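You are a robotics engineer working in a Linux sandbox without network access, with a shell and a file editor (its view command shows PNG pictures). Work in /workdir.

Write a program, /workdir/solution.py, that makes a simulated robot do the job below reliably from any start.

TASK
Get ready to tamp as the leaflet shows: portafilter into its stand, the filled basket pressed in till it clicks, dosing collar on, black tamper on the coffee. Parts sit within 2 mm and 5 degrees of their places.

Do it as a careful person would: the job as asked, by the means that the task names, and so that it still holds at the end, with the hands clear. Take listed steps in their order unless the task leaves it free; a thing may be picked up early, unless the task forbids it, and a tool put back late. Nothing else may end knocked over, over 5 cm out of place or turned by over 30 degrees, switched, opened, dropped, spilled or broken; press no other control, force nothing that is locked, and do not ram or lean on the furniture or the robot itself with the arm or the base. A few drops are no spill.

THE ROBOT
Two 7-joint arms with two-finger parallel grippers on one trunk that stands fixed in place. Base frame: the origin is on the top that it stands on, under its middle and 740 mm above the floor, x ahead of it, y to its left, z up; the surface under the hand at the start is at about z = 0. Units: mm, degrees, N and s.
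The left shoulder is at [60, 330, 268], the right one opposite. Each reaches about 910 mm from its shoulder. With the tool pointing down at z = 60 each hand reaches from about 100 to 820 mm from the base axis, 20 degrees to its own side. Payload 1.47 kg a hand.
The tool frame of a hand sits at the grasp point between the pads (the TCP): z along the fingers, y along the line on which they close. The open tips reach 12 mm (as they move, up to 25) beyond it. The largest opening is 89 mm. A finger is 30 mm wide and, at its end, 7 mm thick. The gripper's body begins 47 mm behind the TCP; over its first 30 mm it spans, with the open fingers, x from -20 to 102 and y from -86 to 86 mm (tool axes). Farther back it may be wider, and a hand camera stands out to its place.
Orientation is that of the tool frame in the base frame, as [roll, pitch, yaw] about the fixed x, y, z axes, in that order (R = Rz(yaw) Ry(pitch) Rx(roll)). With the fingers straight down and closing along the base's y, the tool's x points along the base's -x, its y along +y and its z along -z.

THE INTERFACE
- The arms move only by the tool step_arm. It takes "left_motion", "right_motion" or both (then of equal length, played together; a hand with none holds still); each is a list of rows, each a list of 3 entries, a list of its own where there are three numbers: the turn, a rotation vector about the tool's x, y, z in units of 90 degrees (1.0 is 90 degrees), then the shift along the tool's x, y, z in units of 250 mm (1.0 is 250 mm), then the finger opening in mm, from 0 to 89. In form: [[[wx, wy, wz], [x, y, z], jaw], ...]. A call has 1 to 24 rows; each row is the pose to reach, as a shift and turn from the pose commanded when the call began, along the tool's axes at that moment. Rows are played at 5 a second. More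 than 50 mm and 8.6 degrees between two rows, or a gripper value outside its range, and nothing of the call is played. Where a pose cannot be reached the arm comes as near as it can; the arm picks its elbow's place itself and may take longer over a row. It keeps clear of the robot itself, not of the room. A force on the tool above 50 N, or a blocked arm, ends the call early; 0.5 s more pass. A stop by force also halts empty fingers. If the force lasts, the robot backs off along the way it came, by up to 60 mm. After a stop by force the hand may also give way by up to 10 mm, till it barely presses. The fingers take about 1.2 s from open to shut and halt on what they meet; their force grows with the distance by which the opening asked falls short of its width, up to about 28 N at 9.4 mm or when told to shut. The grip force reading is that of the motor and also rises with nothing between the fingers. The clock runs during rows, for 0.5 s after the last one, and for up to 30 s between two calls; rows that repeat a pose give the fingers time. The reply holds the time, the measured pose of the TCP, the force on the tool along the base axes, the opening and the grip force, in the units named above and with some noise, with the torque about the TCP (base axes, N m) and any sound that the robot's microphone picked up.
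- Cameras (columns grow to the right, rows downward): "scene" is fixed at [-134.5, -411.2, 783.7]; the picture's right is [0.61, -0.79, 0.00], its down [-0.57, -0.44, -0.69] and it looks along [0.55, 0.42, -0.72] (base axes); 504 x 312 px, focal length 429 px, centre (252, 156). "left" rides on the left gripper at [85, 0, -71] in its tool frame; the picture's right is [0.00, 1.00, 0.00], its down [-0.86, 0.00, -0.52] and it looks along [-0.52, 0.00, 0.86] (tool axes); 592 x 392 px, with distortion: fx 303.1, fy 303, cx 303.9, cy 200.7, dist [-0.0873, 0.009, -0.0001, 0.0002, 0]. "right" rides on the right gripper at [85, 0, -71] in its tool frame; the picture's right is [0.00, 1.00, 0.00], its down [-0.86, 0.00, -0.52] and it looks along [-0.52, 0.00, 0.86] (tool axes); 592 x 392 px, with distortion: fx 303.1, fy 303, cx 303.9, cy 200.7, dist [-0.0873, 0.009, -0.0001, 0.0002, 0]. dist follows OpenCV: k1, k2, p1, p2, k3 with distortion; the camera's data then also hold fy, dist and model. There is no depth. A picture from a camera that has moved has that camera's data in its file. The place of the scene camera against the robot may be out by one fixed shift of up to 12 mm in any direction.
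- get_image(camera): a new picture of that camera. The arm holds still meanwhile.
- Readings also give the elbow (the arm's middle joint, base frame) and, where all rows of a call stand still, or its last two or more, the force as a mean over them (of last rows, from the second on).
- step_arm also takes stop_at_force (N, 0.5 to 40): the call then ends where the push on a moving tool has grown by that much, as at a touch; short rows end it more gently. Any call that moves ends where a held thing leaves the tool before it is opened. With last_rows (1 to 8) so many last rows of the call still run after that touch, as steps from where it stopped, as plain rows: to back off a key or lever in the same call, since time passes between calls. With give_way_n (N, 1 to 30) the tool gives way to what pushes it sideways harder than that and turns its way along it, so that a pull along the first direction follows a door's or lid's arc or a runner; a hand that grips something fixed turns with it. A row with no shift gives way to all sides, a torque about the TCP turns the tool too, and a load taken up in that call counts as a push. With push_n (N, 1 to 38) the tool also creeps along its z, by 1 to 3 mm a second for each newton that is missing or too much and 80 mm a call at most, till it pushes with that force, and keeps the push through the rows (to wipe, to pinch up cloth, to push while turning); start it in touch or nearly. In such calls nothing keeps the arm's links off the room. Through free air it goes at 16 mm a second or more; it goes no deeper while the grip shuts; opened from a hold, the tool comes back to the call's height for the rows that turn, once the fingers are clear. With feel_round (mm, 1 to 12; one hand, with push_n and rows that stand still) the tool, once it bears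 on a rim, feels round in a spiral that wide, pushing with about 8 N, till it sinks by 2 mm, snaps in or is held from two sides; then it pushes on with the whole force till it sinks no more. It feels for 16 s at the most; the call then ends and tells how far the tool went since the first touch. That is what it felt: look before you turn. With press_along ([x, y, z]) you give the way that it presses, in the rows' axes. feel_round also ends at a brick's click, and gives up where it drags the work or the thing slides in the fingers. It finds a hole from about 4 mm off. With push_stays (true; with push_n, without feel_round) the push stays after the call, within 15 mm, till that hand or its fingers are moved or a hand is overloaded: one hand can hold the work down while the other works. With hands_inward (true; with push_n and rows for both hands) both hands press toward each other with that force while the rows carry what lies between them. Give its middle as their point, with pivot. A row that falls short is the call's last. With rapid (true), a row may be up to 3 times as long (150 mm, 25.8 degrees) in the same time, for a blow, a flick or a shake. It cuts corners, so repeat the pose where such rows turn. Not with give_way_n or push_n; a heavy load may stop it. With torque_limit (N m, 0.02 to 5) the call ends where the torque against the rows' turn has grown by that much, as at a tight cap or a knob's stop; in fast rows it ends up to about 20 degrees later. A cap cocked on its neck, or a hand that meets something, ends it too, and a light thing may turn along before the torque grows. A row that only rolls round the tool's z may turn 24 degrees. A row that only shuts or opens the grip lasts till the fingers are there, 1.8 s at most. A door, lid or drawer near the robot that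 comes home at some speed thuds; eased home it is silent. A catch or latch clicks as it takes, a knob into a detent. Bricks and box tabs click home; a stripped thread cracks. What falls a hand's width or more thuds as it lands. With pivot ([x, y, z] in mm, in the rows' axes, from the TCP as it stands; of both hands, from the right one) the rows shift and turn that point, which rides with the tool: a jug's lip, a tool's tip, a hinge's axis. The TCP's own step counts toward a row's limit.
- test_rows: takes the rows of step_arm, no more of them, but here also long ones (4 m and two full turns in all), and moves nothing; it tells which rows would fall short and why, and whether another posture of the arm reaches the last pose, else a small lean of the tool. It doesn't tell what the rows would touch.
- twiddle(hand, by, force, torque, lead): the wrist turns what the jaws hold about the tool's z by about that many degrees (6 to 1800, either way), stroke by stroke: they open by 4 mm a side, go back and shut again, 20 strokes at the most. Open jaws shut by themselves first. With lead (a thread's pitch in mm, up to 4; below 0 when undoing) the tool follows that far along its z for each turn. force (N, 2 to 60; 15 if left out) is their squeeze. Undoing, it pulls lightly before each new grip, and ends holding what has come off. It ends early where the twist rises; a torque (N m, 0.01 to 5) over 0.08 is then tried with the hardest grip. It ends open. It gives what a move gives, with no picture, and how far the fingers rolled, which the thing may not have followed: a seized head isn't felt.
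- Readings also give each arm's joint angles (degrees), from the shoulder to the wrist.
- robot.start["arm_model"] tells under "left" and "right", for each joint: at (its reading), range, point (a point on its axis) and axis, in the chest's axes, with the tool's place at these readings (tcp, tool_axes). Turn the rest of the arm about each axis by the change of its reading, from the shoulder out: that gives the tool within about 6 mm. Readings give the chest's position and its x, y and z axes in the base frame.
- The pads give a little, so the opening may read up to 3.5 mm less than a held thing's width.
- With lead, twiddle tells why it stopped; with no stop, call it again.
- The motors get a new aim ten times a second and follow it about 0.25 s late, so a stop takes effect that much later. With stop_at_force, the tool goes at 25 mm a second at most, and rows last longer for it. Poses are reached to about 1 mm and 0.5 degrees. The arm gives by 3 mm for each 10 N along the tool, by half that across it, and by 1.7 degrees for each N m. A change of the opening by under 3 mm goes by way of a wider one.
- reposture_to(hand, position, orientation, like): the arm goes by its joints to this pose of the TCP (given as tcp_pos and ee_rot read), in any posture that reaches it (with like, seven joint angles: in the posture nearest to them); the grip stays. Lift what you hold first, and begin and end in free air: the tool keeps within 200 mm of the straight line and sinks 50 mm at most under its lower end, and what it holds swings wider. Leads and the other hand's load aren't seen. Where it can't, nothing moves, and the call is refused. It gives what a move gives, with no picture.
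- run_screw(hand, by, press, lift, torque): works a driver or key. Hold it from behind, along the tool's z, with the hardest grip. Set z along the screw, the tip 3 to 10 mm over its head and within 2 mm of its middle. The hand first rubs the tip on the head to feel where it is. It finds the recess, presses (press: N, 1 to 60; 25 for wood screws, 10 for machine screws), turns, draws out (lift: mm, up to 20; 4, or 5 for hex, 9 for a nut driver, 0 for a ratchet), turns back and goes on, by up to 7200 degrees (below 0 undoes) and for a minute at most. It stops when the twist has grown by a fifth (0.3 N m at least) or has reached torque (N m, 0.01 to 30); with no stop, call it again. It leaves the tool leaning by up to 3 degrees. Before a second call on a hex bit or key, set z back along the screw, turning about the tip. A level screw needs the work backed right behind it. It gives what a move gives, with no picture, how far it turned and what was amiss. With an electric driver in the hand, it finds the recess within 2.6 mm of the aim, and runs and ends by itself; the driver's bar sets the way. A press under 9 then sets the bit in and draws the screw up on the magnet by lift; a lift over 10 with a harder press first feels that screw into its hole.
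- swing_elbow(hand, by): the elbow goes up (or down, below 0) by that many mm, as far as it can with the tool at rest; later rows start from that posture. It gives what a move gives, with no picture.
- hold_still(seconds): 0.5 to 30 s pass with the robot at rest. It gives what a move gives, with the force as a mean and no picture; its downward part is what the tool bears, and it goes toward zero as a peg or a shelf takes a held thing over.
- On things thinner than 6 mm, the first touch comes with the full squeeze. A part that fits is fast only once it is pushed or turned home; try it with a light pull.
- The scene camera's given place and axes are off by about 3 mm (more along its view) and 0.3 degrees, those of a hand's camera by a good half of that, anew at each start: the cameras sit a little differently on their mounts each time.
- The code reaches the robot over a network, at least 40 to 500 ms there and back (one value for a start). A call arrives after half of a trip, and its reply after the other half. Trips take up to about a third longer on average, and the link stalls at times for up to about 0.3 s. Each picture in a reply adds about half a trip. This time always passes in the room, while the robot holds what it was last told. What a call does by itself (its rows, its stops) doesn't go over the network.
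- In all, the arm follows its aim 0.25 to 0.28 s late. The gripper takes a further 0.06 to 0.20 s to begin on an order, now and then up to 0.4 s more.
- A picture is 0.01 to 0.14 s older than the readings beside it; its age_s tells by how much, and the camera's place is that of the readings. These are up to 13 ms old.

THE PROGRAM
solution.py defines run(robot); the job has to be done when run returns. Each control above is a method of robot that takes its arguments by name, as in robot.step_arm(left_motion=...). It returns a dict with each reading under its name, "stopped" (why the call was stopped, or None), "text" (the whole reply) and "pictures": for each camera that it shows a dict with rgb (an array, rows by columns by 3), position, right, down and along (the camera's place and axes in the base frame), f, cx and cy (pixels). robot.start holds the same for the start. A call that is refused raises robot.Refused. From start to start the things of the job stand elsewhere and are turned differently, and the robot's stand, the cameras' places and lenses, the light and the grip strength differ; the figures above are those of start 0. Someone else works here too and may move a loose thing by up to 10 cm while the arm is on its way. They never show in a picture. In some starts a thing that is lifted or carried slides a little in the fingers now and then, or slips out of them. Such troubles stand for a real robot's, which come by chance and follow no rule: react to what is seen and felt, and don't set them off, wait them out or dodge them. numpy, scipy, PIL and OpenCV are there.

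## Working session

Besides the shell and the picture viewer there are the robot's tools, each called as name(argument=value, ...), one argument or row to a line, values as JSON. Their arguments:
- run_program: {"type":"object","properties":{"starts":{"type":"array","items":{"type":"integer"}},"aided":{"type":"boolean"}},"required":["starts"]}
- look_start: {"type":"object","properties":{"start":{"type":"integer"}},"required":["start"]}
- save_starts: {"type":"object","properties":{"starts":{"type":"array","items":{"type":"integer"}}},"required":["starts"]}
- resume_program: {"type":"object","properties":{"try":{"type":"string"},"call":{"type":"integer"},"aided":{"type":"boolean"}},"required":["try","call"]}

Start 0 reads:
clock: 0.0
left_tcp_pos: [383.5, 79.3, 356.5]
left_ee_rot: [180.0, 0.0, 180.0]
left_force: [-0.5, -0.4, -0.2]
left_ft_torque: [0.0, 0.03, 0.02]
left_grip_width: 88.8
left_grip_force: 0.1
left_joint angles: [39.8, -13.2, -1.7, 109.8, -0.4, 83.5, -141.8]
left_elbow: [48.6, 340.2, 566.8]
right_tcp_pos: [374.7, -271.0, 296.5]
right_ee_rot: [180.0, 0.1, -179.9]
right_force: [-0.8, 0.3, 0.4]
right_ft_torque: [0.0, -0.03, -0.01]
right_grip_width: 88.8
right_grip_force: 0.0
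right_joint angles: [70.9, -47.3, -42.2, 132.4, -29.7, 86.7, -138.9]
right_elbow: [32.3, -517.0, 495.6]
chest position: [-0.0, 0.1, 268.3]
chest axes: [[1.0, 0.0004, 0.0], [-0.0004, 1.0, 0.0], [0.0, 0.0, 1.0]]
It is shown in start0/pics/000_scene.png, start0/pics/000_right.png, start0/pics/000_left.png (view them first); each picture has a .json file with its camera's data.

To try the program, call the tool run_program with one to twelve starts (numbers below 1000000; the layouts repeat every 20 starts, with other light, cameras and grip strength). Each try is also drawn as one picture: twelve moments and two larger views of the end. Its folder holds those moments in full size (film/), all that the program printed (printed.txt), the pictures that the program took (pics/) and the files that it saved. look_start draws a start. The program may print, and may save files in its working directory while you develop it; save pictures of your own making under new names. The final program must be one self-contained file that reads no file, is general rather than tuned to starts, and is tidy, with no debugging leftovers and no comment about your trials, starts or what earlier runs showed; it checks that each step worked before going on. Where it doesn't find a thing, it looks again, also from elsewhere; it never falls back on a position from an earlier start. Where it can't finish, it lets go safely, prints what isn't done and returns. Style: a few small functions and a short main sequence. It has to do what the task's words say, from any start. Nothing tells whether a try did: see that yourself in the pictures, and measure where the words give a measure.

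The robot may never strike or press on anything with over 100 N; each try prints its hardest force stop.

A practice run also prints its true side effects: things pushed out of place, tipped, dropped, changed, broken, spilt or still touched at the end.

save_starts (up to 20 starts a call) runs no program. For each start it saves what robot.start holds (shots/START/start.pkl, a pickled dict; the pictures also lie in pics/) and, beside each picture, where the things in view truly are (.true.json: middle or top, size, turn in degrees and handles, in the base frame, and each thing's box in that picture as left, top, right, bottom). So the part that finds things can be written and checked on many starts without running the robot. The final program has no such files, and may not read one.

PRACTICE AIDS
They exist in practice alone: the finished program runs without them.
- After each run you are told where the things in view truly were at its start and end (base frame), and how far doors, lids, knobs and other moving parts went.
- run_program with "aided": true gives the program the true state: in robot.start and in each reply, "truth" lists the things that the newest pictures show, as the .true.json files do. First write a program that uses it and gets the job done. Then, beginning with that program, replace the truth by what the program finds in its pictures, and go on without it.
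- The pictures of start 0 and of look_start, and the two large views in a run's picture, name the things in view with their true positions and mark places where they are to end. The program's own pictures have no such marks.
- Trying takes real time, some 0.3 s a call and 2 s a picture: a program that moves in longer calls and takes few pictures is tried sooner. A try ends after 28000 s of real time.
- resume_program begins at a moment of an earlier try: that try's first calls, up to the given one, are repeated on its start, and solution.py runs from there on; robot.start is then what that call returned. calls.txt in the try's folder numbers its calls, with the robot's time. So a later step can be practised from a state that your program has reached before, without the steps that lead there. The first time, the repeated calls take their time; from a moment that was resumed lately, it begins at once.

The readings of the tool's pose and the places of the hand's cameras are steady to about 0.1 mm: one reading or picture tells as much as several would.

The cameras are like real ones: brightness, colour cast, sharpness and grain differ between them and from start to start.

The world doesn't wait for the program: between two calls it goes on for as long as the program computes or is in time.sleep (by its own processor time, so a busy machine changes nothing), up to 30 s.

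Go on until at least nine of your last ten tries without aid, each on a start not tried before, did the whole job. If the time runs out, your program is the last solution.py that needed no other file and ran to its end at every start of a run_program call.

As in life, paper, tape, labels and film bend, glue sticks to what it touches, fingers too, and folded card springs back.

```bash
cd /workdir; ls -laR . | head -50; cat start0/pics/*.json; nproc; free -g; python3 -c "import cv2, scipy, numpy; print(cv2.__version__, scipy.__version__, numpy.__version__)"; pip list 2>/dev/null
```

```text
.:
total 16
drwxr-xr-x  4 agent agent 4096 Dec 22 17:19 .
drwxr-xr-x 22 root  root  4096 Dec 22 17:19 ..
drwxr-xr-x  2 agent agent 4096 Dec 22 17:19 pics
drwxr-xr-x  3 agent agent 4096 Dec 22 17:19 start0

./pics:
total 8
drwxr-xr-x 2 agent agent 4096 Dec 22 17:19 .
drwxr-xr-x 4 agent agent 4096 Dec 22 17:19 ..

./start0:
total 12
drwxr-xr-x 3 agent agent 4096 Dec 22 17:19 .
drwxr-xr-x 4 agent agent 4096 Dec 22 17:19 ..
drwxr-xr-x 2 agent agent 4096 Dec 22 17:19 pics

./start0/pics:
total 832
drwxr-xr-x 2 agent agent   4096 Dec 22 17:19 .
drwxr-xr-x 3 agent agent   4096 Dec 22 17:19 ..
-rw-r--r-- 1 agent agent    268 Jan  1  1970 000_left.json
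-rw-r--r-- 1 agent agent 292437 Jan  1  1970 000_left.png
-rw-r--r-- 1 agent agent    266 Jan  1  1970 000_right.json
-rw-r--r-- 1 agent agent 281711 Jan  1  1970 000_right.png
-rw-r--r-- 1 agent agent    193 Jan  1  1970 000_scene.json
-rw-r--r-- 1 agent agent 252197 Jan  1  1970 000_scene.png
{"position": [299.0, 80.1, 427.3], "right": [-0.0029, 1.0, 0.0006], "down": [0.8564, 0.0021, 0.5162], "along": [0.5162, 0.002, -0.8564], "f": 303.1, "cx": 303.9, "cy": 200.7, "fy": 303.0, "dist": [-0.0873, 0.009, -0.0001, 0.0002, 0], "model": "radial", "age_s": 0.035}{"position": [289.2, -270.2, 366.8], "right": [-0.0029, 1.0, 0.0008], "down": [0.856, 0.002, 0.517], "along": [0.517, 0.0022, -0.856], "f": 303.1, "cx": 303.9, "cy": 200.7, "fy": 303.0, "dist": [-0.0873, 0.009, -0.0001, 0.0002, 0], "model": "radial", "age_s": 0.024}{"position": [-134.5, -411.2, 783.7], "right": [0.6067, -0.7949, 0.0], "down": [-0.5739, -0.438, -0.6919], "along": [0.55, 0.4198, -0.722], "f": 428.6, "cx": 252.0, "cy": 156.0, "age_s": 0.059}2
               total        used        free      shared  buff/cache   available
Mem:               3           0           3           0           0           3
Swap:              0           0           0
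4.12.0 1.16.1 2.3.5
```

View /workdir/start0/pics/000_scene.png

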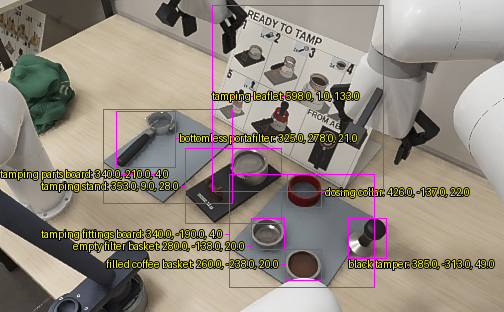

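View /workdir/start0/pics/000_right.png

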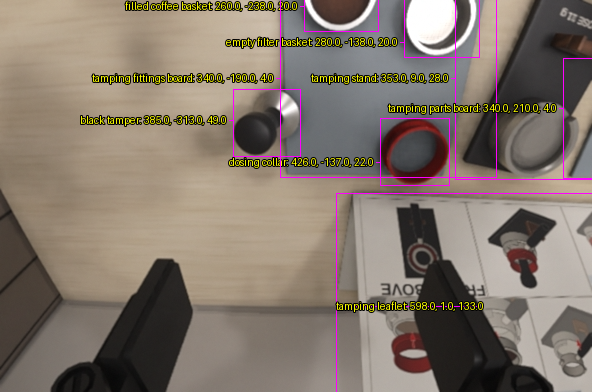

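View /workdir/start0/pics/000_left.png

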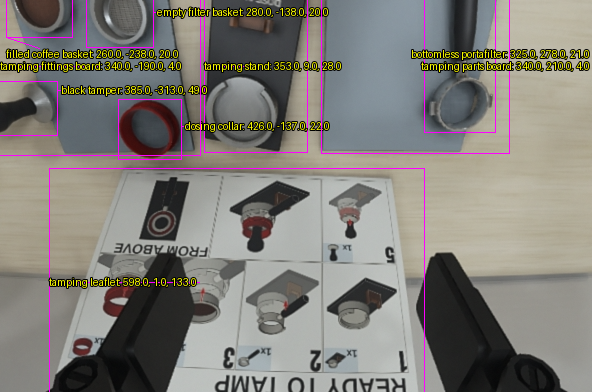

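save_starts(
  starts=[0,1,2,3,4,5,6,7,8,9,10,11,12,13,14,15,16,17,18,19],
)

```text
shots/0: start.pkl, pics/000_scene.true.json, pics/000_right.true.json, pics/000_left.true.json
shots/1: start.pkl, pics/000_scene.true.json, pics/000_right.true.json, pics/000_left.true.json
shots/2: start.pkl, pics/000_scene.true.json, pics/000_right.true.json, pics/000_left.true.json
shots/3: start.pkl, pics/000_scene.true.json, pics/000_right.true.json, pics/000_left.true.json
shots/4: start.pkl, pics/000_scene.true.json, pics/000_right.true.json, pics/000_left.true.json
shots/5: start.pkl, pics/000_scene.true.json, pics/000_right.true.json, pics/000_left.true.json
shots/6: start.pkl, pics/000_scene.true.json, pics/000_right.true.json, pics/000_left.true.json
shots/7: start.pkl, pics/000_scene.true.json, pics/000_right.true.json, pics/000_left.true.json
shots/8: start.pkl, pics/000_scene.true.json, pics/000_right.true.json, pics/000_left.true.json
shots/9: start.pkl, pics/000_scene.true.json, pics/000_right.true.json, pics/000_left.true.json
shots/10: start.pkl, pics/000_scene.true.json, pics/000_right.true.json, pics/000_left.true.json
shots/11: start.pkl, pics/000_scene.true.json, pics/000_right.true.json, pics/000_left.true.json
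shots/12: start.pkl, pics/000_scene.true.json, pics/000_right.true.json, pics/000_left.true.json
shots/13: start.pkl, pics/000_scene.true.json, pics/000_right.true.json, pics/000_left.true.json
shots/14: start.pkl, pics/000_scene.true.json, pics/000_right.true.json, pics/000_left.true.json
shots/15: start.pkl, pics/000_scene.true.json, pics/000_right.true.json, pics/000_left.true.json
shots/16: start.pkl, pics/000_scene.true.json, pics/000_right.true.json, pics/000_left.true.json
shots/17: start.pkl, pics/000_scene.true.json, pics/000_right.true.json, pics/000_left.true.json
shots/18: start.pkl, pics/000_scene.true.json, pics/000_right.true.json, pics/000_left.true.json
shots/19: start.pkl, pics/000_scene.true.json, pics/000_right.true.json, pics/000_left.true.json
```

```bash
cd /workdir; ls shots/0 shots/0/pics; cat shots/0/pics/000_scene.true.json; echo; python3 -c "
import pickle
s=pickle.load(open('shots/0/start.pkl','rb'))
for k,v in s.items():
    if k=='pictures':
        for c,p in v.items(): print(c,{a:(b if a!='rgb' else b.shape) for a,b in p.items()})
    else: print(k,repr(v))
"
python3 - <<'E'
import cv2, numpy as np
for part in range(2):
    ims=[cv2.imread(f'shots/{i}/pics/000_scene.png') for i in range(part*10,part*10+10)]
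    ims+= [np.zeros_like(ims[0])]*2
    for i,im in enumerate(ims): cv2.putText(im,str(i+part*10),(5,25),0,0.8,(0,255,255),2)
    cv2.imwrite(f'pics/scenes{part}.png',np.vstack([np.hstack(ims[r*3:r*3+3]) for r in range(4)]))
E
```

```text
shots/0:
pics
start.pkl

shots/0/pics:
000_left.json
000_left.png
000_left.true.json
000_right.json
000_right.png
000_right.true.json
000_scene.json
000_scene.png
000_scene.true.json
{"time_s": 0.0, "things": [{"name": "tamping stand", "centre": [353.0, 9.0, 28.0], "size": [110.0, 205.0, 56.0], "yaw": -101.0, "tilt": 0, "foot_top_z": [0.0, 56.0], "box": [185, 148, 281, 223]}, {"name": "bottomless portafilter", "centre": [325.0, 278.0, 21.0], "size": [84.0, 199.0, 26.0], "yaw": -81.0, "tilt": 0, "foot_top_z": [8.0, 34.0], "box": [116, 111, 175, 167]}, {"name": "dosing collar", "centre": [426.0, -137.0, 22.0], "size": [76.0, 76.0, 28.0], "yaw": 150.0, "tilt": 0, "foot_top_z": [8.0, 36.0], "box": [287, 174, 321, 207]}, {"name": "black tamper", "centre": [385.0, -313.0, 49.0], "size": [57.0, 57.0, 88.0], "yaw": 158.0, "tilt": 13, "foot_top_z": [-2.0, 100.0], "box": [348, 218, 386, 258]}, {"name": "filled coffee basket", "centre": [260.0, -238.0, 20.0], "size": [68.0, 68.0, 24.0], "yaw": -66.0, "tilt": 0, "foot_top_z": [8.0, 32.0], "box": [285, 249, 321, 280]}, {"name": "tamping fittings board", "centre": [340.0, -190.0, 4.0], "size": [210.0, 250.0, 8.0], "yaw": -90.0, "tilt": 0, "foot_top_z": [0.0, 8.0], "box": [229, 174, 374, 287]}, {"name": "empty filter basket", "centre": [280.0, -138.0, 20.0], "size": [68.0, 68.0, 24.0], "yaw": -90.0, "tilt": 0, "foot_top_z": [8.0, 32.0], "box": [251, 218, 284, 249]}, {"name": "tamping leaflet", "centre": [598.0, 1.0, 133.0], "size": [420.0, 193.0, 265.0], "yaw": -92.0, "tilt": 0, "foot_top_z": [0.0, 265.0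], "box": [212, 5, 383, 191]}, {"name": "tamping parts board", "centre": [340.0, 210.0, 4.0], "size": [210.0, 250.0, 8.0], "yaw": -90.0, "tilt": 0, "foot_top_z": [0.0, 8.0], "box": [103, 109, 232, 203]}]}
stopped None
text 'clock: 0.0\nleft_tcp_pos: [383.5, 79.3, 356.5]\nleft_ee_rot: [180.0, 0.0, 180.0]\nleft_force: [-0.5, -0.4, -0.2]\nleft_ft_torque: [0.0, 0.03, 0.02]\nleft_grip_width: 88.8\nleft_grip_force: 0.1\nleft_joint angles: [39.8, -13.2, -1.7, 109.8, -0.4, 83.5, -141.8]\nleft_elbow: [48.6, 340.2, 566.8]\nright_tcp_pos: [374.7, -271.0, 296.5]\nright_ee_rot: [180.0, 0.1, -179.9]\nright_force: [-0.8, 0.3, 0.4]\nright_ft_torque: [0.0, -0.03, -0.01]\nright_grip_width: 88.8\nright_grip_force: 0.0\nright_joint angles: [70.9, -47.3, -42.2, 132.4, -29.7, 86.7, -138.9]\nright_elbow: [32.3, -517.0, 495.6]\nchest position: [-0.0, 0.1, 268.3]\nchest axes: [[1.0, 0.0004, 0.0], [-0.0004, 1.0, 0.0], [0.0, 0.0, 1.0]]'
clock 0.0
left_tcp_pos [383.5, 79.3, 356.5]
left_ee_rot [180.0, 0.0, 180.0]
left_force [-0.5, -0.4, -0.2]
left_ft_torque [0.0, 0.03, 0.02]
left_grip_width 88.8
left_grip_force 0.1
left_joint angles [39.8, -13.2, -1.7, 109.8, -0.4, 83.5, -141.8]
left_elbow [48.6, 340.2, 566.8]
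right_tcp_pos [374.7, -271.0, 296.5]
right_ee_rot [180.0, 0.1, -179.9]
right_force [-0.8, 0.3, 0.4]
right_ft_torque [0.0, -0.03, -0.01]
right_grip_width 88.8
right_grip_force 0.0
right_joint angles [70.9, -47.3, -42.2, 132.4, -29.7, 86.7, -138.9]
right_elbow [32.3, -517.0, 495.6]
chest position [-0.0, 0.1, 268.3]
chest axes [[1.0, 0.0004, 0.0], [-0.0004, 1.0, 0.0], [0.0, 0.0, 1.0]]
scene {'position': array([-134.5, -411.2,  783.7]), 'right': array([ 0.6067, -0.7949,  0.    ]), 'down': array([-0.5739, -0.438 , -0.6919]), 'along': array([ 0.55  ,  0.4198, -0.722 ]), 'f': 428.6, 'cx': 252.0, 'cy': 156.0, 'age_s': 0.059, 'rgb': (312, 504, 3)}
right {'position': array([ 289.2, -270.2,  366.8]), 'right': array([-2.9e-03,  1.0e+00,  8.0e-04]), 'down': array([0.856, 0.002, 0.517]), 'along': array([ 0.517 ,  0.0022, -0.856 ]), 'f': 303.1, 'cx': 303.9, 'cy': 200.7, 'fy': 303.0, 'dist': array([-0.0873,  0.009 , -0.0001,  0.0002,  0.    ]), 'model': 'radial', 'age_s': 0.024, 'rgb': (392, 592, 3)}
left {'position': array([299. ,  80.1, 427.3]), 'right': array([-2.9e-03,  1.0e+00,  6.0e-04]), 'down': array([0.8564, 0.0021, 0.5162]), 'along': array([ 0.5162,  0.002 , -0.8564]), 'f': 303.1, 'cx': 303.9, 'cy': 200.7, 'fy': 303.0, 'dist': array([-0.0873,  0.009 , -0.0001,  0.0002,  0.    ]), 'model': 'radial', 'age_s': 0.035, 'rgb': (392, 592, 3)}
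arm_model {'left': {'at': [39.77, -13.23, -1.73, 109.77, -0.4, 83.46, -141.85], 'range': [[-175.0, 175.0], [-116.0, 118.0], [-175.0, 175.0], [-3.0, 181.0], [-175.0, 175.0], [-95.0, 178.0], [-175.0, 175.0]], 'point': [[60.0, 330.0, 0.0], [60.0, 330.0, 0.0], [8.5, 372.9, 285.3], [48.7, 341.4, 297.3], [323.7, 126.3, 335.2], [323.7, 126.3, 335.2], [383.4, 79.4, 238.2]], 'axis': [[0.0, 0.0, -1.0], [0.6397, 0.7686, 0.0], [0.1759, -0.1464, -0.9735], [0.6168, 0.7871, -0.0069], [-0.7815, 0.6135, 0.114], [0.6175, 0.7866, 0.0], [0.0, 0.0, 1.0]], 'slides': [False, False, False, False, False, False, False], 'tcp': [383.4, 79.4, 88.4], 'tool_axes': [[-1.0, -0.0004, 0.0001], [-0.0004, 1.0, 0.0], [0.0, 0.0, -1.0]]}, 'right': {'at': [70.94, -47.29, -42.22, 132.45, -29.67, 86.73, -138.87], 'range': [[-175.0, 175.0], [-116.0, 118.0], [-175.0, 175.0], [-3.0, 181.0], [-175.0, 175.0], [-95.0, 178.0], [-175.0, 175.0]], 'point': [[60.0, -330.0, 0.0], [60.0, -330.0, 0.0], [-10.3, -533.5, 198.8], [31.7, -520.1, 227.4], [317.2, -321.3, 275.3], [317.2, -321.3, 275.3], [374.5, -271.3, 178.4]], 'axis': [[0.0, 0.0, 1.0], [-0.9452, 0.3265, 0.0], [-0.2399, -0.6945, 0.6783], [-0.5511, 0.6727, 0.4938], [0.7516, 0.6572, -0.0563], [-0.6582, 0.7528, -0.0005], [0.0009, 0.0001, -1.0]], 'slides': [False, False, False, False, False, False, False], 'tcp': [374.6, -271.3, 28.6], 'tool_axes': [[-1.0, -0.0007, -0.0009], [-0.0007, 1.0, 0.0001], [0.0009, 0.0001, -1.0]]}}
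```

View /workdir/pics/scenes0.png

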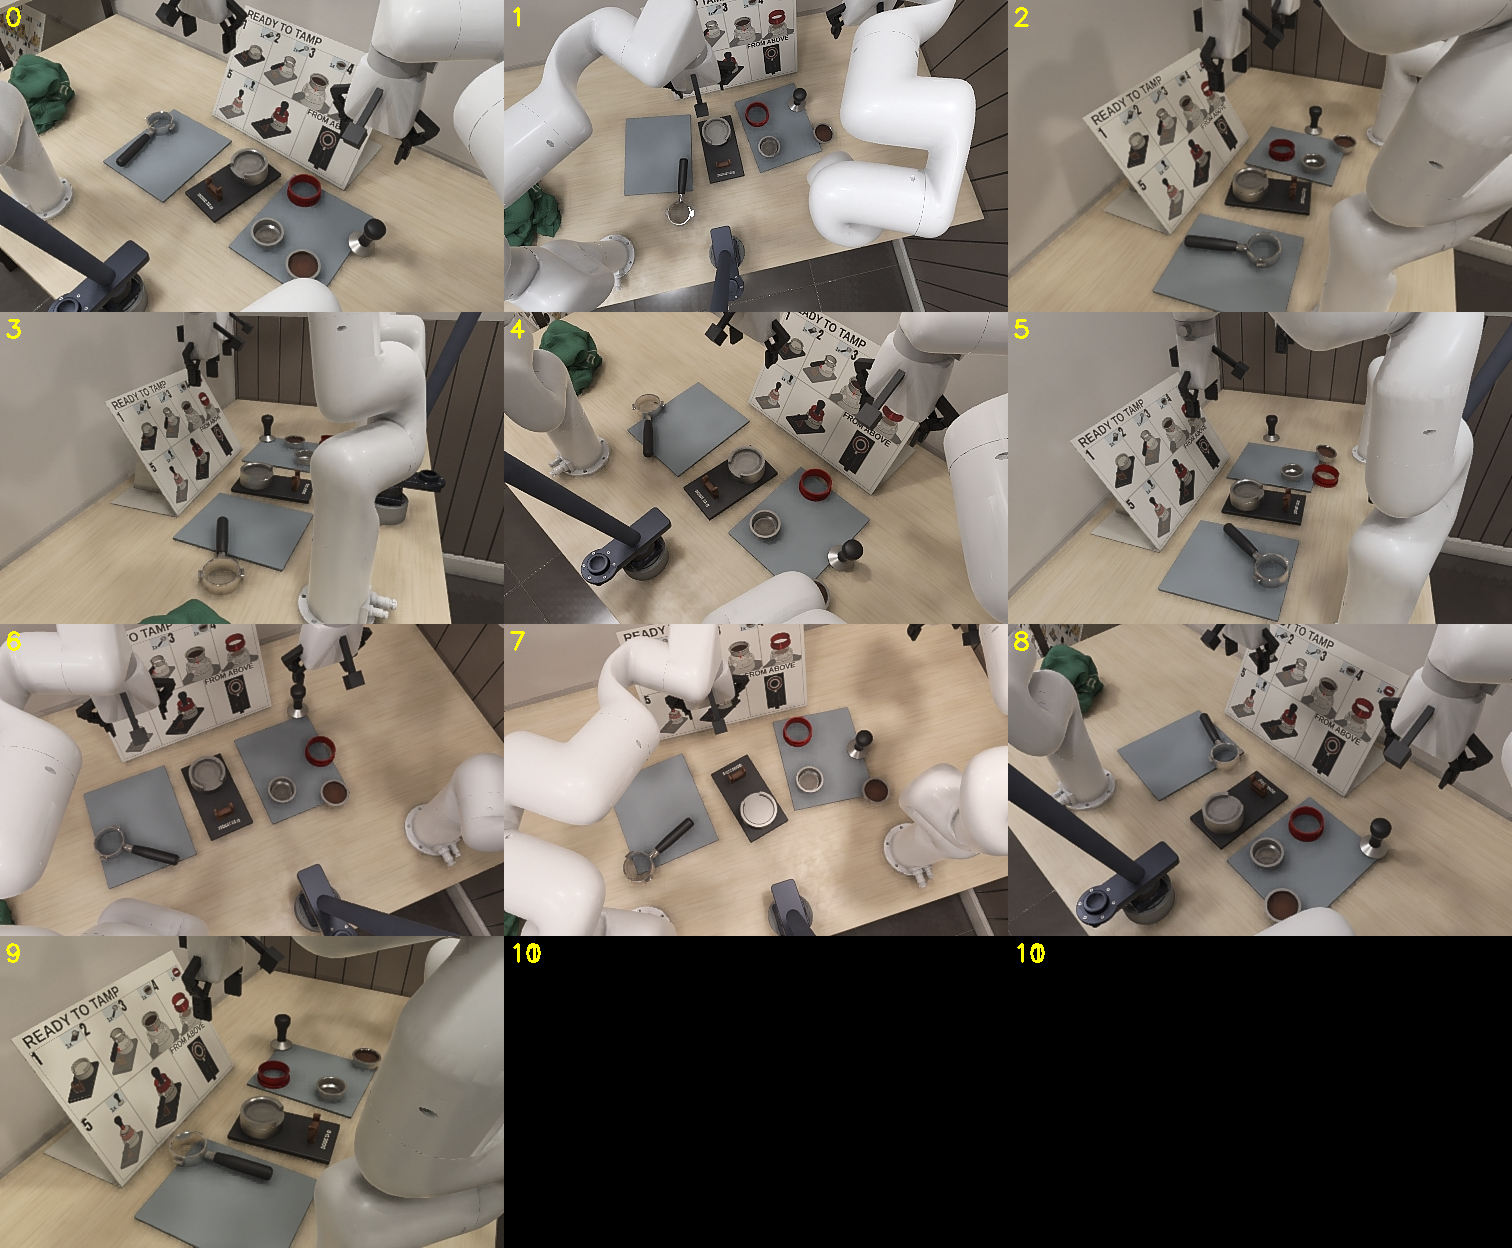

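View /workdir/pics/scenes1.png

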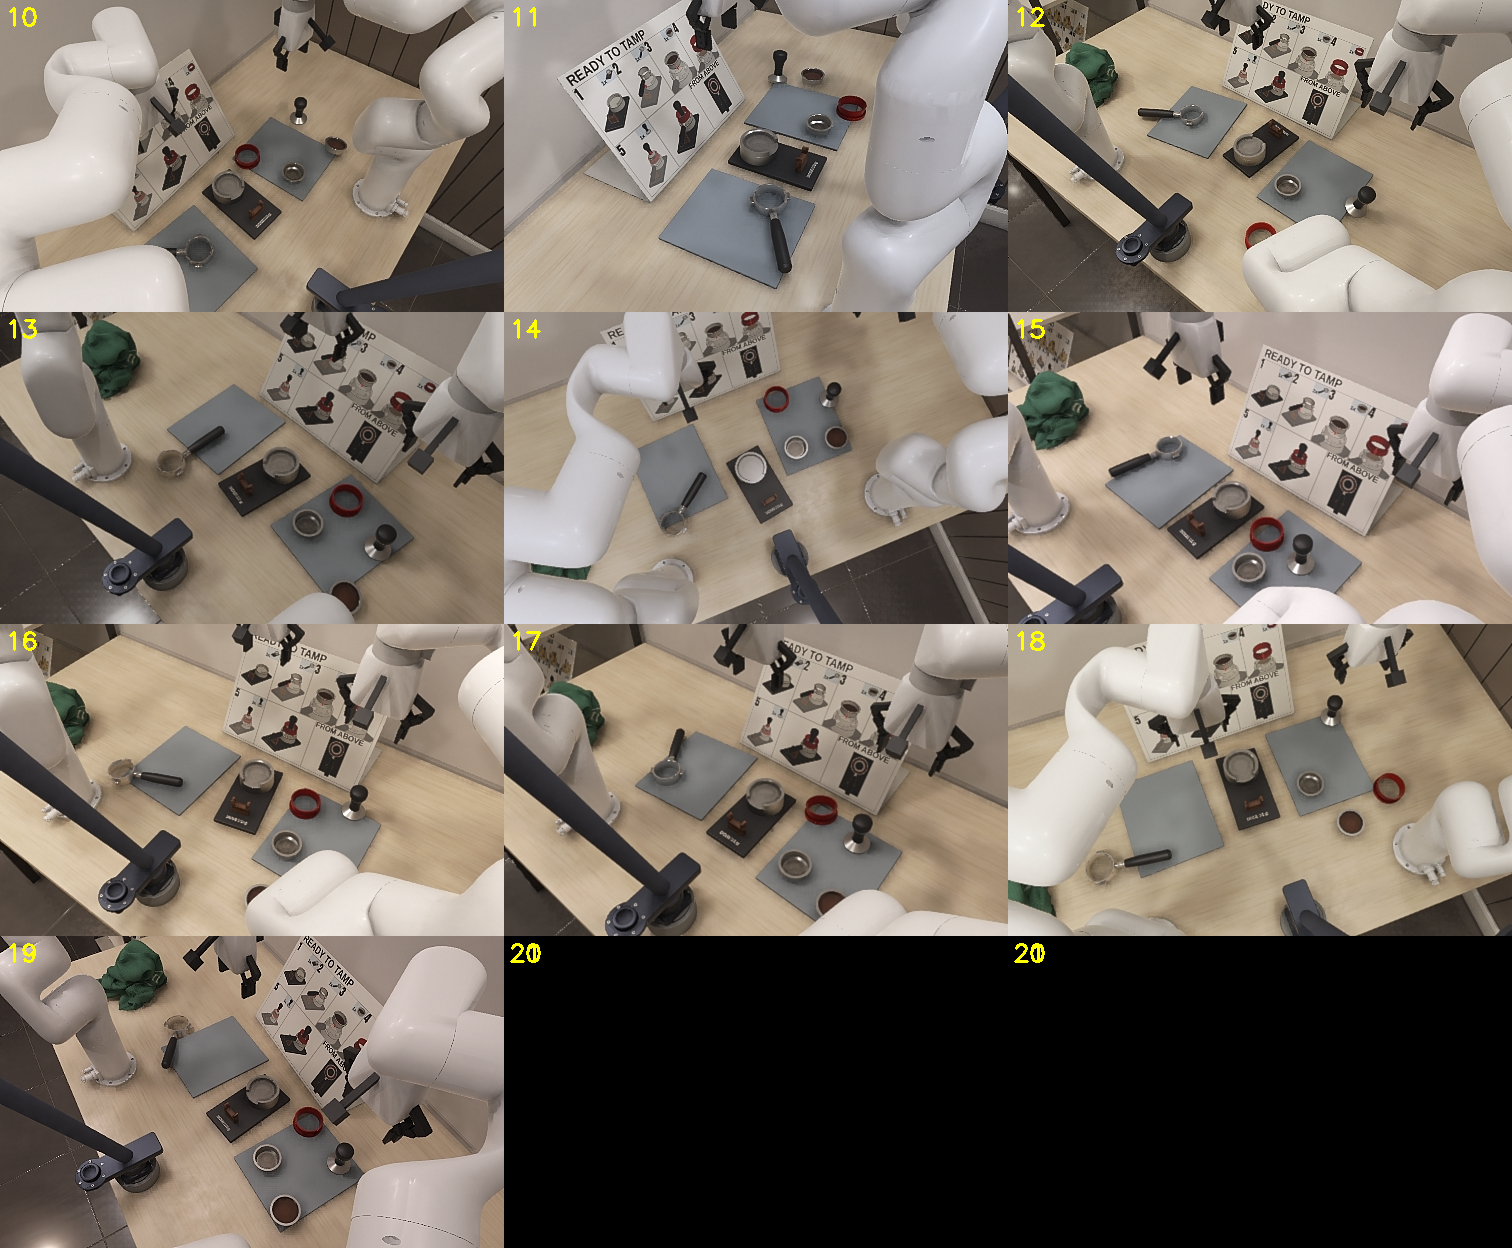

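```bash
cd /workdir; python3 - <<'E'
import json,pickle,glob
T={}
for i in range(20):
    for c in ['scene','left','right']:
        for t in json.load(open(f'shots/{i}/pics/000_{c}.true.json'))['things']:
            T.setdefault(t['name'],{})[i]=t
for n,d in T.items():
    print(n)
    if 'board' in n or 'leaflet' in n or 'empty' in n:
        print('  ',[(i,[int(x) for x in t['centre'][:2]],int(t['yaw'])) for i,t in sorted(d.items())]);continue
    for i,t in sorted(d.items()):
        print('  ',i,t['centre'],t['size'] if i==0 else '',t['yaw'],t['tilt'],t['foot_top_z'],{k:v for k,v in t.items() if k not in('name','centre','size','yaw','tilt','foot_top_z','box')} or '')
for i in range(20):
    s=pickle.load(open(f'shots/{i}/start.pkl','rb'))
    print(i,s['left_tcp_pos'],s['left_ee_rot'],s['right_tcp_pos'],s['right_ee_rot'],s['chest position'],s['pictures']['left']['f'],s['pictures']['left']['rgb'].shape, s['arm_model']['left']['point'][0])
E
```

```text
tamping stand
   0 [353.0, 9.0, 28.0] [110.0, 205.0, 56.0] -101.0 0 [0.0, 56.0] 
   1 [315.0, -39.0, 28.0]  -89.0 0 [0.0, 56.0] 
   2 [302.0, 57.0, 28.0]  -77.0 0 [0.0, 56.0] 
   3 [277.0, -30.0, 28.0]  -88.0 0 [0.0, 56.0] 
   4 [265.0, 8.0, 28.0]  -97.0 0 [0.0, 56.0] 
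   5 [323.0, 3.0, 28.0]  -87.0 0 [0.0, 56.0] 
   6 [336.0, 113.0, 28.0]  -88.0 0 [0.0, 56.0] 
   7 [301.0, 6.0, 28.0]  103.0 0 [0.0, 56.0] 
   8 [275.0, 36.0, 28.0]  89.0 0 [0.0, 56.0] 
   9 [273.0, 19.0, 28.0]  -83.0 0 [0.0, 56.0] 
   10 [343.0, -83.0, 28.0]  -95.0 0 [0.0, 56.0] 
   11 [329.0, 10.0, 28.0]  -90.0 0 [0.0, 56.0] 
   12 [371.0, 2.0, 28.0]  82.0 0 [0.0, 56.0] 
   13 [313.0, 13.0, 28.0]  -100.0 0 [0.0, 56.0] 
   14 [223.0, 0.0, 28.0]  -82.0 0 [0.0, 56.0] 
   15 [331.0, 17.0, 28.0]  -92.0 0 [0.0, 56.0] 
   16 [310.0, -34.0, 28.0]  -78.0 0 [0.0, 56.0] 
   17 [282.0, 24.0, 28.0]  -89.0 0 [0.0, 56.0] 
   18 [351.0, 10.0, 28.0]  -91.0 0 [0.0, 56.0] 
   19 [322.0, 18.0, 28.0]  -83.0 0 [0.0, 56.0] 
bottomless portafilter
   0 [325.0, 278.0, 21.0] [84.0, 199.0, 26.0] -81.0 0 [8.0, 34.0] 
   1 [206.0, 101.0, 19.0]  76.0 4 [0.0, 39.0] 
   2 [310.0, 247.0, 21.0]  105.0 0 [8.0, 34.0] 
   3 [292.0, 274.0, 19.0]  23.0 4 [0.0, 39.0] 
   4 [229.0, 282.0, 21.0]  -38.0 0 [8.0, 34.0] 
   5 [302.0, 178.0, 21.0]  55.0 0 [8.0, 34.0] 
   6 [273.0, 329.0, 21.0]  -37.0 0 [8.0, 34.0] 
   7 [240.0, 248.0, 21.0]  26.0 0 [8.0, 34.0] 
   8 [374.0, 231.0, 21.0]  159.0 0 [8.0, 34.0] 
   9 [345.0, 151.0, 21.0]  -85.0 0 [8.0, 34.0] 
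   10 [382.0, 136.0, 21.0]  131.0 0 [8.0, 34.0] 
   11 [257.0, 191.0, 21.0]  -146.0 0 [8.0, 34.0] 
   12 [303.0, 297.0, 21.0]  -149.0 0 [8.0, 34.0] 
   13 [237.0, 202.0, 19.0]  87.0 4 [0.0, 39.0] 
   14 [247.0, 216.0, 21.0]  39.0 0 [8.0, 34.0] 
   15 [332.0, 288.0, 21.0]  -102.0 0 [8.0, 34.0] 
   16 [204.0, 223.0, 21.0]  21.0 0 [8.0, 34.0] 
   17 [303.0, 312.0, 21.0]  124.0 0 [8.0, 34.0] 
   18 [260.0, 335.0, 19.0]  -9.0 4 [0.0, 39.0] 
   19 [243.0, 324.0, 19.0]  -37.0 4 [0.0, 39.0] 
dosing collar
   0 [426.0, -137.0, 22.0] [76.0, 76.0, 28.0] 150.0 0 [8.0, 36.0] 
   1 [398.0, -175.0, 22.0]  -82.0 0 [8.0, 36.0] 
   2 [331.0, -114.0, 22.0]  3.0 0 [8.0, 36.0] 
   3 [181.0, -351.0, 20.0]  -158.0 9 [-2.0, 41.0] 
   4 [391.0, -150.0, 22.0]  104.0 0 [8.0, 36.0] 
   5 [186.0, -155.0, 19.0]  -3.0 7 [0.0, 37.0] 
   6 [343.0, -173.0, 22.0]  -114.0 0 [8.0, 36.0] 
   7 [430.0, -167.0, 22.0]  41.0 0 [8.0, 36.0] 
   8 [341.0, -105.0, 22.0]  -92.0 0 [8.0, 36.0] 
   9 [366.0, -132.0, 22.0]  12.0 0 [8.0, 36.0] 
   10 [422.0, -209.0, 22.0]  -77.0 0 [8.0, 36.0] 
   11 [226.0, -242.0, 22.0]  163.0 0 [8.0, 36.0] 
   12 [132.0, -172.0, 14.0]  -87.0 0 [0.0, 28.0] 
   13 [406.0, -165.0, 22.0]  -99.0 0 [8.0, 36.0] 
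   14 [440.0, -142.0, 22.0]  -132.0 0 [8.0, 36.0] 
   15 [371.0, -104.0, 22.0]  167.0 0 [8.0, 36.0] 
   16 [357.0, -166.0, 22.0]  -175.0 0 [8.0, 36.0] 
   17 [388.0, -94.0, 20.0]  -91.0 10 [-2.0, 43.0] 
   18 [223.0, -328.0, 18.0]  -132.0 6 [-1.0, 37.0] 
   19 [426.0, -107.0, 22.0]  -173.0 0 [8.0, 36.0] 
black tamper
   0 [385.0, -313.0, 49.0] [57.0, 57.0, 88.0] 158.0 13 [-2.0, 100.0] 
   1 [411.0, -311.0, 52.0]  21.0 0 [8.0, 96.0] 
   2 [283.0, -280.0, 44.0]  -132.0 0 [0.0, 88.0] 
   3 [394.0, -336.0, 52.0]  -105.0 0 [8.0, 96.0] 
   4 [292.0, -313.0, 49.0]  47.0 13 [-3.0, 100.0] 
   5 [399.0, -352.0, 44.0]  -98.0 0 [0.0, 88.0] 
   6 [491.0, -176.0, 48.0]  -50.0 10 [-2.0, 98.0] 
   7 [341.0, -304.0, 52.0]  -163.0 0 [8.0, 96.0] 
   8 [404.0, -238.0, 52.0]  147.0 0 [8.0, 96.0] 
   9 [409.0, -275.0, 52.0]  -48.0 0 [8.0, 96.0] 
   10 [396.0, -448.0, 44.0]  102.0 0 [0.0, 88.0] 
   11 [465.0, -316.0, 48.0]  -171.0 11 [-1.0, 98.0] 
   12 [347.0, -320.0, 49.0]  -115.0 12 [-2.0, 99.0] 
   13 [366.0, -288.0, 52.0]  -57.0 0 [8.0, 96.0] 
   14 [386.0, -293.0, 52.0]  104.0 0 [8.0, 96.0] 
   15 [370.0, -202.0, 52.0]  -46.0 0 [8.0, 96.0] 
   16 [410.0, -272.0, 52.0]  161.0 0 [8.0, 96.0] 
   17 [364.0, -202.0, 52.0]  -157.0 0 [8.0, 96.0] 
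   18 [470.0, -276.0, 52.0]  -44.0 0 [8.0, 96.0] 
   19 [426.0, -235.0, 52.0]  -136.0 0 [8.0, 96.0] 
filled coffee basket
   0 [260.0, -238.0, 20.0] [68.0, 68.0, 24.0] -66.0 0 [8.0, 32.0] 
   1 [291.0, -364.0, 17.0]  129.0 11 [-4.0, 37.0] 
   2 [173.0, -214.0, 20.0]  99.0 0 [8.0, 32.0] 
   3 [293.0, -310.0, 20.0]  -21.0 0 [8.0, 32.0] 
   4 [183.0, -315.0, 17.0]  -139.0 11 [-4.0, 37.0] 
   5 [203.0, -273.0, 18.0]  -102.0 13 [-3.0, 39.0] 
   6 [225.0, -152.0, 20.0]  126.0 0 [8.0, 32.0] 
   7 [218.0, -299.0, 20.0]  178.0 0 [8.0, 32.0] 
   8 [166.0, -199.0, 20.0]  159.0 0 [8.0, 32.0] 
   9 [192.0, -291.0, 20.0]  170.0 0 [8.0, 32.0] 
   10 [236.0, -406.0, 19.0]  -117.0 18 [-6.0, 45.0] 
   11 [372.0, -352.0, 12.0]  19.0 0 [0.0, 24.0] 
   12 [234.0, -280.0, 20.0]  -146.0 0 [8.0, 32.0] 
   13 [225.0, -306.0, 17.0]  -176.0 13 [-4.0, 38.0] 
   14 [263.0, -258.0, 20.0]  -22.0 0 [8.0, 32.0] 
   15 [240.0, -253.0, 20.0]  25.0 0 [8.0, 32.0] 
   16 [89.0, -210.0, 12.0]  8.0 0 [0.0, 24.0] 
   17 [195.0, -243.0, 20.0]  -35.0 0 [8.0, 32.0] 
   18 [172.0, -197.0, 12.0]  -117.0 0 [0.0, 24.0] 
   19 [247.0, -264.0, 20.0]  95.0 0 [8.0, 32.0] 
tamping fittings board
   [(0, [340, -190], -90), (1, [350, -232], -82), (2, [290, -140], -90), (3, [290, -257], -92), (4, [290, -190], -90), (5, [340, -190], -90), (6, [341, -90], -89), (7, [350, -209], -95), (8, [284, -152], -92), (9, [289, -193], -91), (10, [341, -293], -88), (11, [340, -190], -90), (12, [348, -195], -91), (13, [344, -206], -99), (14, [340, -190], -90), (15, [340, -190], -90), (16, [290, -240], -90), (17, [285, -186], -90), (18, [359, -193], -89), (19, [340, -190], -90)]
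empty filter basket
   [(0, [280, -138], -90), (1, [284, -188], -82), (2, [230, -88], -90), (3, [232, -203], -92), (4, [230, -138], -90), (5, [280, -138], -90), (6, [280, -39], -89), (7, [295, -152], -95), (8, [226, -98], -92), (9, [230, -139], -91), (10, [279, -243], -88), (11, [280, -138], -90), (12, [289, -142], -91), (13, [292, -146], -99), (14, [280, -138], -90), (15, [280, -138], -90), (16, [230, -188], -90), (17, [225, -133], -90), (18, [298, -142], -89), (19, [280, -138], -90)]
tamping leaflet
   [(0, [598, 1], -92), (1, [612, -130], -88), (2, [550, 51], -90), (3, [545, -36], -90), (4, [569, -50], -91), (5, [595, 10], -92), (6, [614, 95], -88), (7, [608, -17], -93), (8, [565, 100], -90), (9, [570, 65], -90), (10, [607, -50], -90), (11, [611, 24], -92), (12, [610, 64], -90), (13, [603, 26], -90), (14, [617, 18], -89), (15, [607, -45], -86), (16, [560, -40], -90), (17, [560, 10], -90), (18, [609, 24], -88), (19, [596, 81], -94)]
tamping parts board
   [(0, [340, 210], -90), (1, [340, 157], -98), (2, [294, 273], -84), (3, [285, 159], -95), (4, [309, 216], -90), (5, [335, 208], -90), (6, [340, 310], -90), (7, [332, 227], -83), (8, [291, 275], -96), (9, [290, 210], -90), (10, [331, 121], -97), (11, [331, 201], -90), (12, [350, 226], -79), (13, [363, 212], -89), (14, [335, 213], -86), (15, [340, 202], -87), (16, [294, 176], -93), (17, [311, 229], -83), (18, [347, 220], -88), (19, [330, 228], -89)]
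0 [383.5, 79.3, 356.5] [180.0, 0.0, 180.0] [374.7, -271.0, 296.5] [180.0, 0.1, -179.9] [-0.0, 0.1, 268.3] 303.1 (392, 592, 3) [60.0, 330.0, 0.0]
1 [390.0, -35.6, 299.5] [180.0, 0.0, -179.9] [450.9, -420.5, 324.5] [-180.0, 0.0, -180.0] [0.1, 0.2, 267.9] 303.1 (392, 592, 3) [60.0, 330.0, 0.0]
2 [380.4, 92.1, 321.4] [-180.0, 0.0, -180.0] [387.9, -252.3, 316.2] [180.0, 0.0, -180.0] [0.1, -0.0, 268.1] 303.1 (392, 592, 3) [60.0, 330.0, 0.0]
3 [462.0, -28.6, 284.2] [180.0, 0.0, 180.0] [549.7, -330.3, 283.8] [-180.0, 0.1, 179.9] [0.1, -0.0, 268.0] 303.1 (392, 592, 3) [60.0, 330.0, 0.0]
4 [388.1, 50.4, 312.4] [-180.0, 0.0, -180.0] [378.9, -265.8, 357.7] [180.0, 0.1, -180.0] [-0.1, -0.1, 267.9] 303.1 (392, 592, 3) [60.0, 330.0, 0.0]
5 [462.3, 20.9, 283.8] [180.0, 0.0, -180.0] [350.6, -302.2, 337.8] [180.0, 0.0, -180.0] [0.0, -0.0, 267.9] 303.1 (392, 592, 3) [60.0, 330.0, 0.0]
6 [409.6, 215.7, 310.4] [180.0, 0.0, -179.9] [366.1, -138.7, 329.5] [-180.0, 0.0, -180.0] [-0.0, -0.0, 268.1] 303.1 (392, 592, 3) [60.0, 330.0, 0.0]
7 [461.1, 38.5, 228.5] [-180.0, 0.0, 180.0] [463.8, -454.9, 294.9] [180.0, 0.0, 180.0] [0.2, -0.2, 268.0] 303.1 (392, 592, 3) [60.0, 330.0, 0.0]
8 [430.9, 168.6, 263.9] [-180.0, 0.0, 180.0] [380.0, -264.1, 311.5] [-180.0, 0.1, 180.0] [-0.2, -0.0, 268.1] 303.1 (392, 592, 3) [60.0, 330.0, 0.0]
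9 [386.8, 60.6, 288.4] [-180.0, 0.0, 180.0] [341.5, -312.0, 354.2] [-180.0, 0.0, 180.0] [-0.0, 0.0, 268.0] 303.1 (392, 592, 3) [60.0, 330.0, 0.0]
10 [506.4, 8.3, 272.6] [179.9, 0.1, 180.0] [420.3, -405.8, 266.2] [180.0, 0.0, 180.0] [0.1, -0.0, 268.0] 303.1 (392, 592, 3) [60.0, 330.0, 0.0]
11 [462.7, 19.0, 302.2] [180.0, 0.1, -179.9] [452.4, -453.6, 258.8] [-180.0, 0.0, -179.9] [-0.0, -0.0, 267.9] 303.1 (392, 592, 3) [60.0, 330.0, 0.0]
12 [384.6, 72.9, 334.8] [180.0, 0.0, 180.0] [340.1, -313.9, 348.9] [-180.0, 0.0, -180.0] [-0.2, -0.2, 267.9] 303.1 (392, 592, 3) [60.0, 330.0, 0.0]
13 [462.2, 22.7, 333.0] [-180.0, 0.0, 180.0] [396.5, -287.8, 311.2] [180.0, 0.0, 180.0] [-0.0, -0.1, 268.0] 303.1 (392, 592, 3) [60.0, 330.0, 0.0]
14 [452.9, 95.5, 272.5] [180.0, 0.0, 180.0] [490.1, -400.6, 275.0] [-180.0, 0.0, -180.0] [-0.2, -0.0, 267.9] 303.1 (392, 592, 3) [60.0, 330.0, 0.0]
15 [381.9, 87.1, 312.8] [-180.0, 0.0, -180.0] [500.7, -341.8, 267.1] [-180.0, 0.0, -180.0] [0.1, 0.0, 268.0] 303.1 (392, 592, 3) [60.0, 330.0, 0.0]
16 [462.2, 23.4, 320.5] [180.0, 0.0, -180.0] [378.5, -266.3, 314.2] [-180.0, 0.1, -180.0] [-0.0, 0.1, 268.1] 303.1 (392, 592, 3) [60.0, 330.0, 0.0]
17 [381.3, 89.3, 309.3] [180.0, 0.0, -179.9] [398.7, -235.0, 266.1] [-180.0, 0.0, -179.9] [0.1, -0.0, 268.0] 303.1 (392, 592, 3) [60.0, 330.0, 0.0]
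18 [381.3, 89.5, 295.6] [180.0, 0.0, 180.0] [386.9, -254.1, 330.4] [-180.0, 0.0, 180.0] [0.0, 0.1, 267.8] 303.1 (392, 592, 3) [60.0, 330.0, 0.0]
19 [365.8, 139.3, 333.5] [180.0, 0.0, -180.0] [377.0, -268.5, 357.9] [-180.0, 0.1, -180.0] [-0.0, 0.1, 267.8] 303.1 (392, 592, 3) [60.0, 330.0, 0.0]
```

```bash
mkdir -p /workdir/dev; cd /workdir; cat > dev/base.py <<'E'
import pickle
import numpy as np
from scipy.spatial.transform import Rotation as Rot

def down(yaw, lean=0.0):
    """Tool pointing down; tool x points to azimuth yaw+180."""
    return (Rot.from_euler('z', yaw, degrees=True) * Rot.from_matrix(np.diag([-1., 1, -1])) * Rot.from_euler('y', lean, degrees=True)).as_matrix()

class Arm:
    def __init__(s, robot, side):
        s.robot, s.side, s.jaw = robot, side, 89.0
        s.read(robot.start)
    def read(s, r):
        s.r = r
        s.p = np.array(r[s.side + '_tcp_pos'], float)
        s.R = Rot.from_euler('xyz', r[s.side + '_ee_rot'], degrees=True).as_matrix()
        s.f = np.array(r[s.side + '_force']); s.w = r[s.side + '_grip_width']
        return r
    def rows(s, p, R, step=40., turn=8., jaw=None):
        jaw = s.jaw if jaw is None else jaw
        d = s.R.T @ (np.array(p) - s.p); w = Rot.from_matrix(s.R.T @ R).as_rotvec(degrees=True)
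        n = int(max(1, np.ceil(np.linalg.norm(d) / step), np.ceil(np.linalg.norm(w) / turn)))
        return [[list(w * k / n / 90), list(d * k / n / 250), jaw] for k in range(1, n + 1)]
    def go(s, p, R=None, jaw=None, step=40., **kw):
        R = s.R if R is None else R
        if jaw is not None: s.jaw = jaw
        while True:
            rows = s.rows(p, R, step)
            r = s.read(s.robot.step_arm(**{s.side + '_motion': rows[:24]}, **kw))
            if len(rows) <= 24 or r['stopped']: break
        s.show()
        return r
    def show(s):
        r = s.r
        print(s.side, 't', r['clock'], s.p, r[s.side + '_ee_rot'], 'F', s.f, 'T', r[s.side + '_ft_torque'], 'w', s.w, r[s.side + '_grip_force'], 'J', r[s.side + '_joint angles'], r['stopped'], [l for l in r['text'].split('\n') if not l.startswith(('left_', 'right_', 'chest', 'clock', 'truth'))])
    def look(s, target, dist, yaw, lean=0.):
        R = down(yaw, lean)
        along = R @ np.array([-0.517, 0, 0.856])
        return s.go(np.array(target) - along * dist - R @ np.array([85., 0, -71]), R)
    def pic(s, name):
        r = s.robot.get_image(camera=s.side)
        pickle.dump(r, open(name + '.pkl', 'wb'))
        return r

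def truth(r):
    return {t['name']: t for t in r.get('truth', [])}
E
cat dev/base.py > solution.py; cat >> solution.py <<'E'

def run(robot):
    L, Rr = Arm(robot, 'left'), Arm(robot, 'right')
    T = truth(robot.start)
    print(T)
    r = Rr.go([350, -330, 300], down(0))
    print(r.keys(), r['pictures'].keys(), r['text'])
    L.look([590, 0, 150], 260, 0, -25); L.pic('leaf0')
    L.look([580, 100, 150], 200, 0, -25); L.pic('leaf1')
    L.look([580, -90, 150], 200, 0, -25); L.pic('leaf2')
    L.go([350, 0, 220], down(0))
    L.look([390, 2, 50], 190, 0, 0); L.pic('stand0')
    L.look([390, 2, 50], 160, 0, 30); L.pic('stand1')
    L.look([320, 12, 40], 190, 0, 0); L.pic('stand2')
    L.look([390, 2, 50], 190, -70, 0); L.pic('stand3')
    L.look([380, 285, 30], 170, -70, 0); L.pic('pf0')
    L.look([380, 285, 30], 170, 0, 0); L.pic('pf1')
    L.look([380, 285, 30], 140, 0, 30); L.pic('pf2')
    L.look([325, 278, 30], 220, 0, 30); L.pic('pf3')
    L.go([350, 300, 300], down(0))
    Rr.look([426, -137, 30], 170, 0, 0); Rr.pic('collar0')
    Rr.look([426, -137, 30], 140, 0, 30); Rr.pic('collar1')
    Rr.look([260, -238, 30], 170, 0, 30); Rr.pic('basket1')
    Rr.look([260, -238, 30], 170, 0, 0); Rr.pic('basket0')
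    Rr.look([280, -138, 30], 160, 0, 0); Rr.pic('empty0')
    Rr.go([300, -200, 200], down(0))
    Rr.look([385, -313, 60], 220, 0, 0); Rr.pic('tamper0')
    Rr.look([385, -313, 60], 200, 0, -25); Rr.pic('tamper1')
E
```

```text
(no output)
```

run_program(
  starts=[0],
  aided=true,
)

```text
start 0: the program ran to its end; ended at 49 s after 40 calls; force stops 0; side effects: none; picture: runs/002_start0/film.png
truly, at the start (base frame, mm): tamping stand middle [353.0, 9.0, 28.0], turned -101.0 degrees; bottomless portafilter middle [325.0, 278.0, 21.0], turned -81.0 degrees; dosing collar middle [426.0, -137.0, 22.0], turned 150.0 degrees; black tamper middle [385.0, -313.0, 49.0], turned 158.0 degrees; filled coffee basket middle [260.0, -238.0, 20.0], turned -66.0 degrees; tamping fittings board middle [340.0, -190.0, 4.0], turned -90.0 degrees; empty filter basket middle [280.0, -138.0, 20.0], turned -90.0 degrees; tamping leaflet middle [598.0, 1.0, 133.0], turned -92.0 degrees; tamping parts board middle [340.0, 210.0, 4.0], turned -90.0 degrees
truly, at the end (base frame, mm): tamping stand middle [353.0, 9.0, 28.0], turned -101.0 degrees; bottomless portafilter middle [325.0, 278.0, 21.0], turned -81.0 degrees; dosing collar middle [426.0, -137.0, 22.0], turned 150.0 degrees; black tamper middle [385.0, -313.0, 49.0], turned 158.0 degrees; filled coffee basket middle [260.0, -238.0, 20.0], turned -66.0 degrees; tamping fittings board middle [340.0, -190.0, 4.0], turned -90.0 degrees; empty filter basket middle [280.0, -138.0, 20.0], turned -90.0 degrees; tamping parts board middle [340.0, 210.0, 4.0], turned -90.0 degrees; tamping leaflet middle [598.0, 1.0, 133.0], turned -92.0 degrees; green t-shirt middle [254.0, 631.0, 40.0], its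 own corners (two of the hem, then the upper outer ends) [[244.0, 727.0, 4.0], [272.0, 623.0, 2.0], [120.0, 709.0, 13.0], [312.0, 703.0, 1.0]], the middle of its top edge [221.0, 521.0, 3.0], 13% lying open
1.1 0.8] T [0.0, 0.01, 0.05] w 88.8 0.0 J [115.6, -90.8, -84.9, 116.5, -63.0, 112.2, -122.1] None ["left joints allow a turn about the tool's z of: [60.0, -340.0]"]
left t 29.8 [357.8 278.6 147.4] [179.8, -29.8, 180.0] F [ 0.4 -0.7  0.5] T [-0.01, -0.02, 0.0] w 88.8 0.1 J [110.6, -87.9, -74.1, 125.2, -51.3, 116.2, -113.7] None ["left joints allow a turn about the tool's z of: [70.0, -340.0]"]
left t 31.9 [351.3 299.7 298.1] [-179.9, 0.1, -179.9] F [-0.4 -0.7  1.2] T [0.04, 0.01, 0.0] w 88.8 0.1 J [102.1, -83.3, -43.0, 131.3, -50.2, 117.8, -113.3] None ["left joints allow a turn about the tool's z of: [90.0, -360.0]"]
right t 34.4 [ 425.4 -135.5  101.2] [-179.5, -0.6, 180.0] F [-0.3  0.3  0.9] T [-0.07, -0.02, 0.0] w 88.8 0.0 J [126.3, -11.2, -98.1, 137.6, -16.8, 42.7, -139.3] None ["right joints allow a turn about the tool's z of: [320.0, -70.0]"]
right t 36.5 [ 459.3 -137.6   67.9] [179.3, -29.6, -180.0] F [-0.1  0.4  0.5] T [-0.05, -0.01, 0.02] w 88.8 0.0 J [154.3, -44.0, -124.8, 104.5, -20.8, 76.8, -140.7] None ["right joints allow a turn about the tool's z of: [330.0, -60.0]"]
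right t 38.8 [ 293.8 -237.5   96.7] [-179.8, -30.1, -179.8] F [ 0.   0.4 -0.4] T [0.02, -0.06, -0.01] w 88.8 0.0 J [91.2, -19.7, -75.8, 145.7, -9.6, 68.8, -153.3] None ["right joints allow a turn about the tool's z of: [340.0, -80.0]"]
right t 40.9 [ 258.6 -238.3  104.9] [-180.0, 0.3, 180.0] F [ 0.3  0.3 -1.2] T [0.0, -0.03, 0.0] w 88.8 0.1 J [56.6, -53.1, -39.0, 173.1, -36.5, 58.4, -128.4] None ["right joints allow a turn about the tool's z of: [360.0, -70.0]"]
right t 42.8 [ 281.4 -137.7   95.4] [-179.6, 0.0, -179.9] F [-0.9 -0.5  0.1] T [-0.02, -0.02, -0.01] w 88.8 0.1 J [77.4, -26.3, -39.8, 161.3, -25.2, 42.6, -120.3] None ["right joints allow a turn about the tool's z of: [360.0, -80.0]"]
right t 44.8 [ 298.1 -201.4  200. ] [179.7, -0.2, 180.0] F [ 0.   0.2 -0.4] T [0.03, -0.01, 0.01] w 88.8 0.2 J [68.2, -48.6, -34.8, 154.3, -26.6, 70.6, -127.2] None ["right joints allow a turn about the tool's z of: [360.0, -90.0]"]
right t 46.5 [ 356.9 -313.5  176. ] [179.8, -0.1, 179.6] F [-0.1  0.2  0.2] T [-0.01, 0.03, -0.02] w 88.8 0.1 J [59.3, -49.5, -50.5, 151.8, -38.4, 69.9, -143.3] None ["right joints allow a turn about the tool's z of: [360.0, -60.0]"]
right t 48.7 [ 327.2 -312.7  143.1] [-179.7, 25.0, -179.9] F [-0.1  0.2  0.7] T [0.0, 0.01, 0.0] w 88.8 0.0 J [34.4, -73.6, -44.1, 180.1, -61.5, 53.9, -137.7] None ["right joints allow a turn about the tool's z of: [320.0, -40.0]"]
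```

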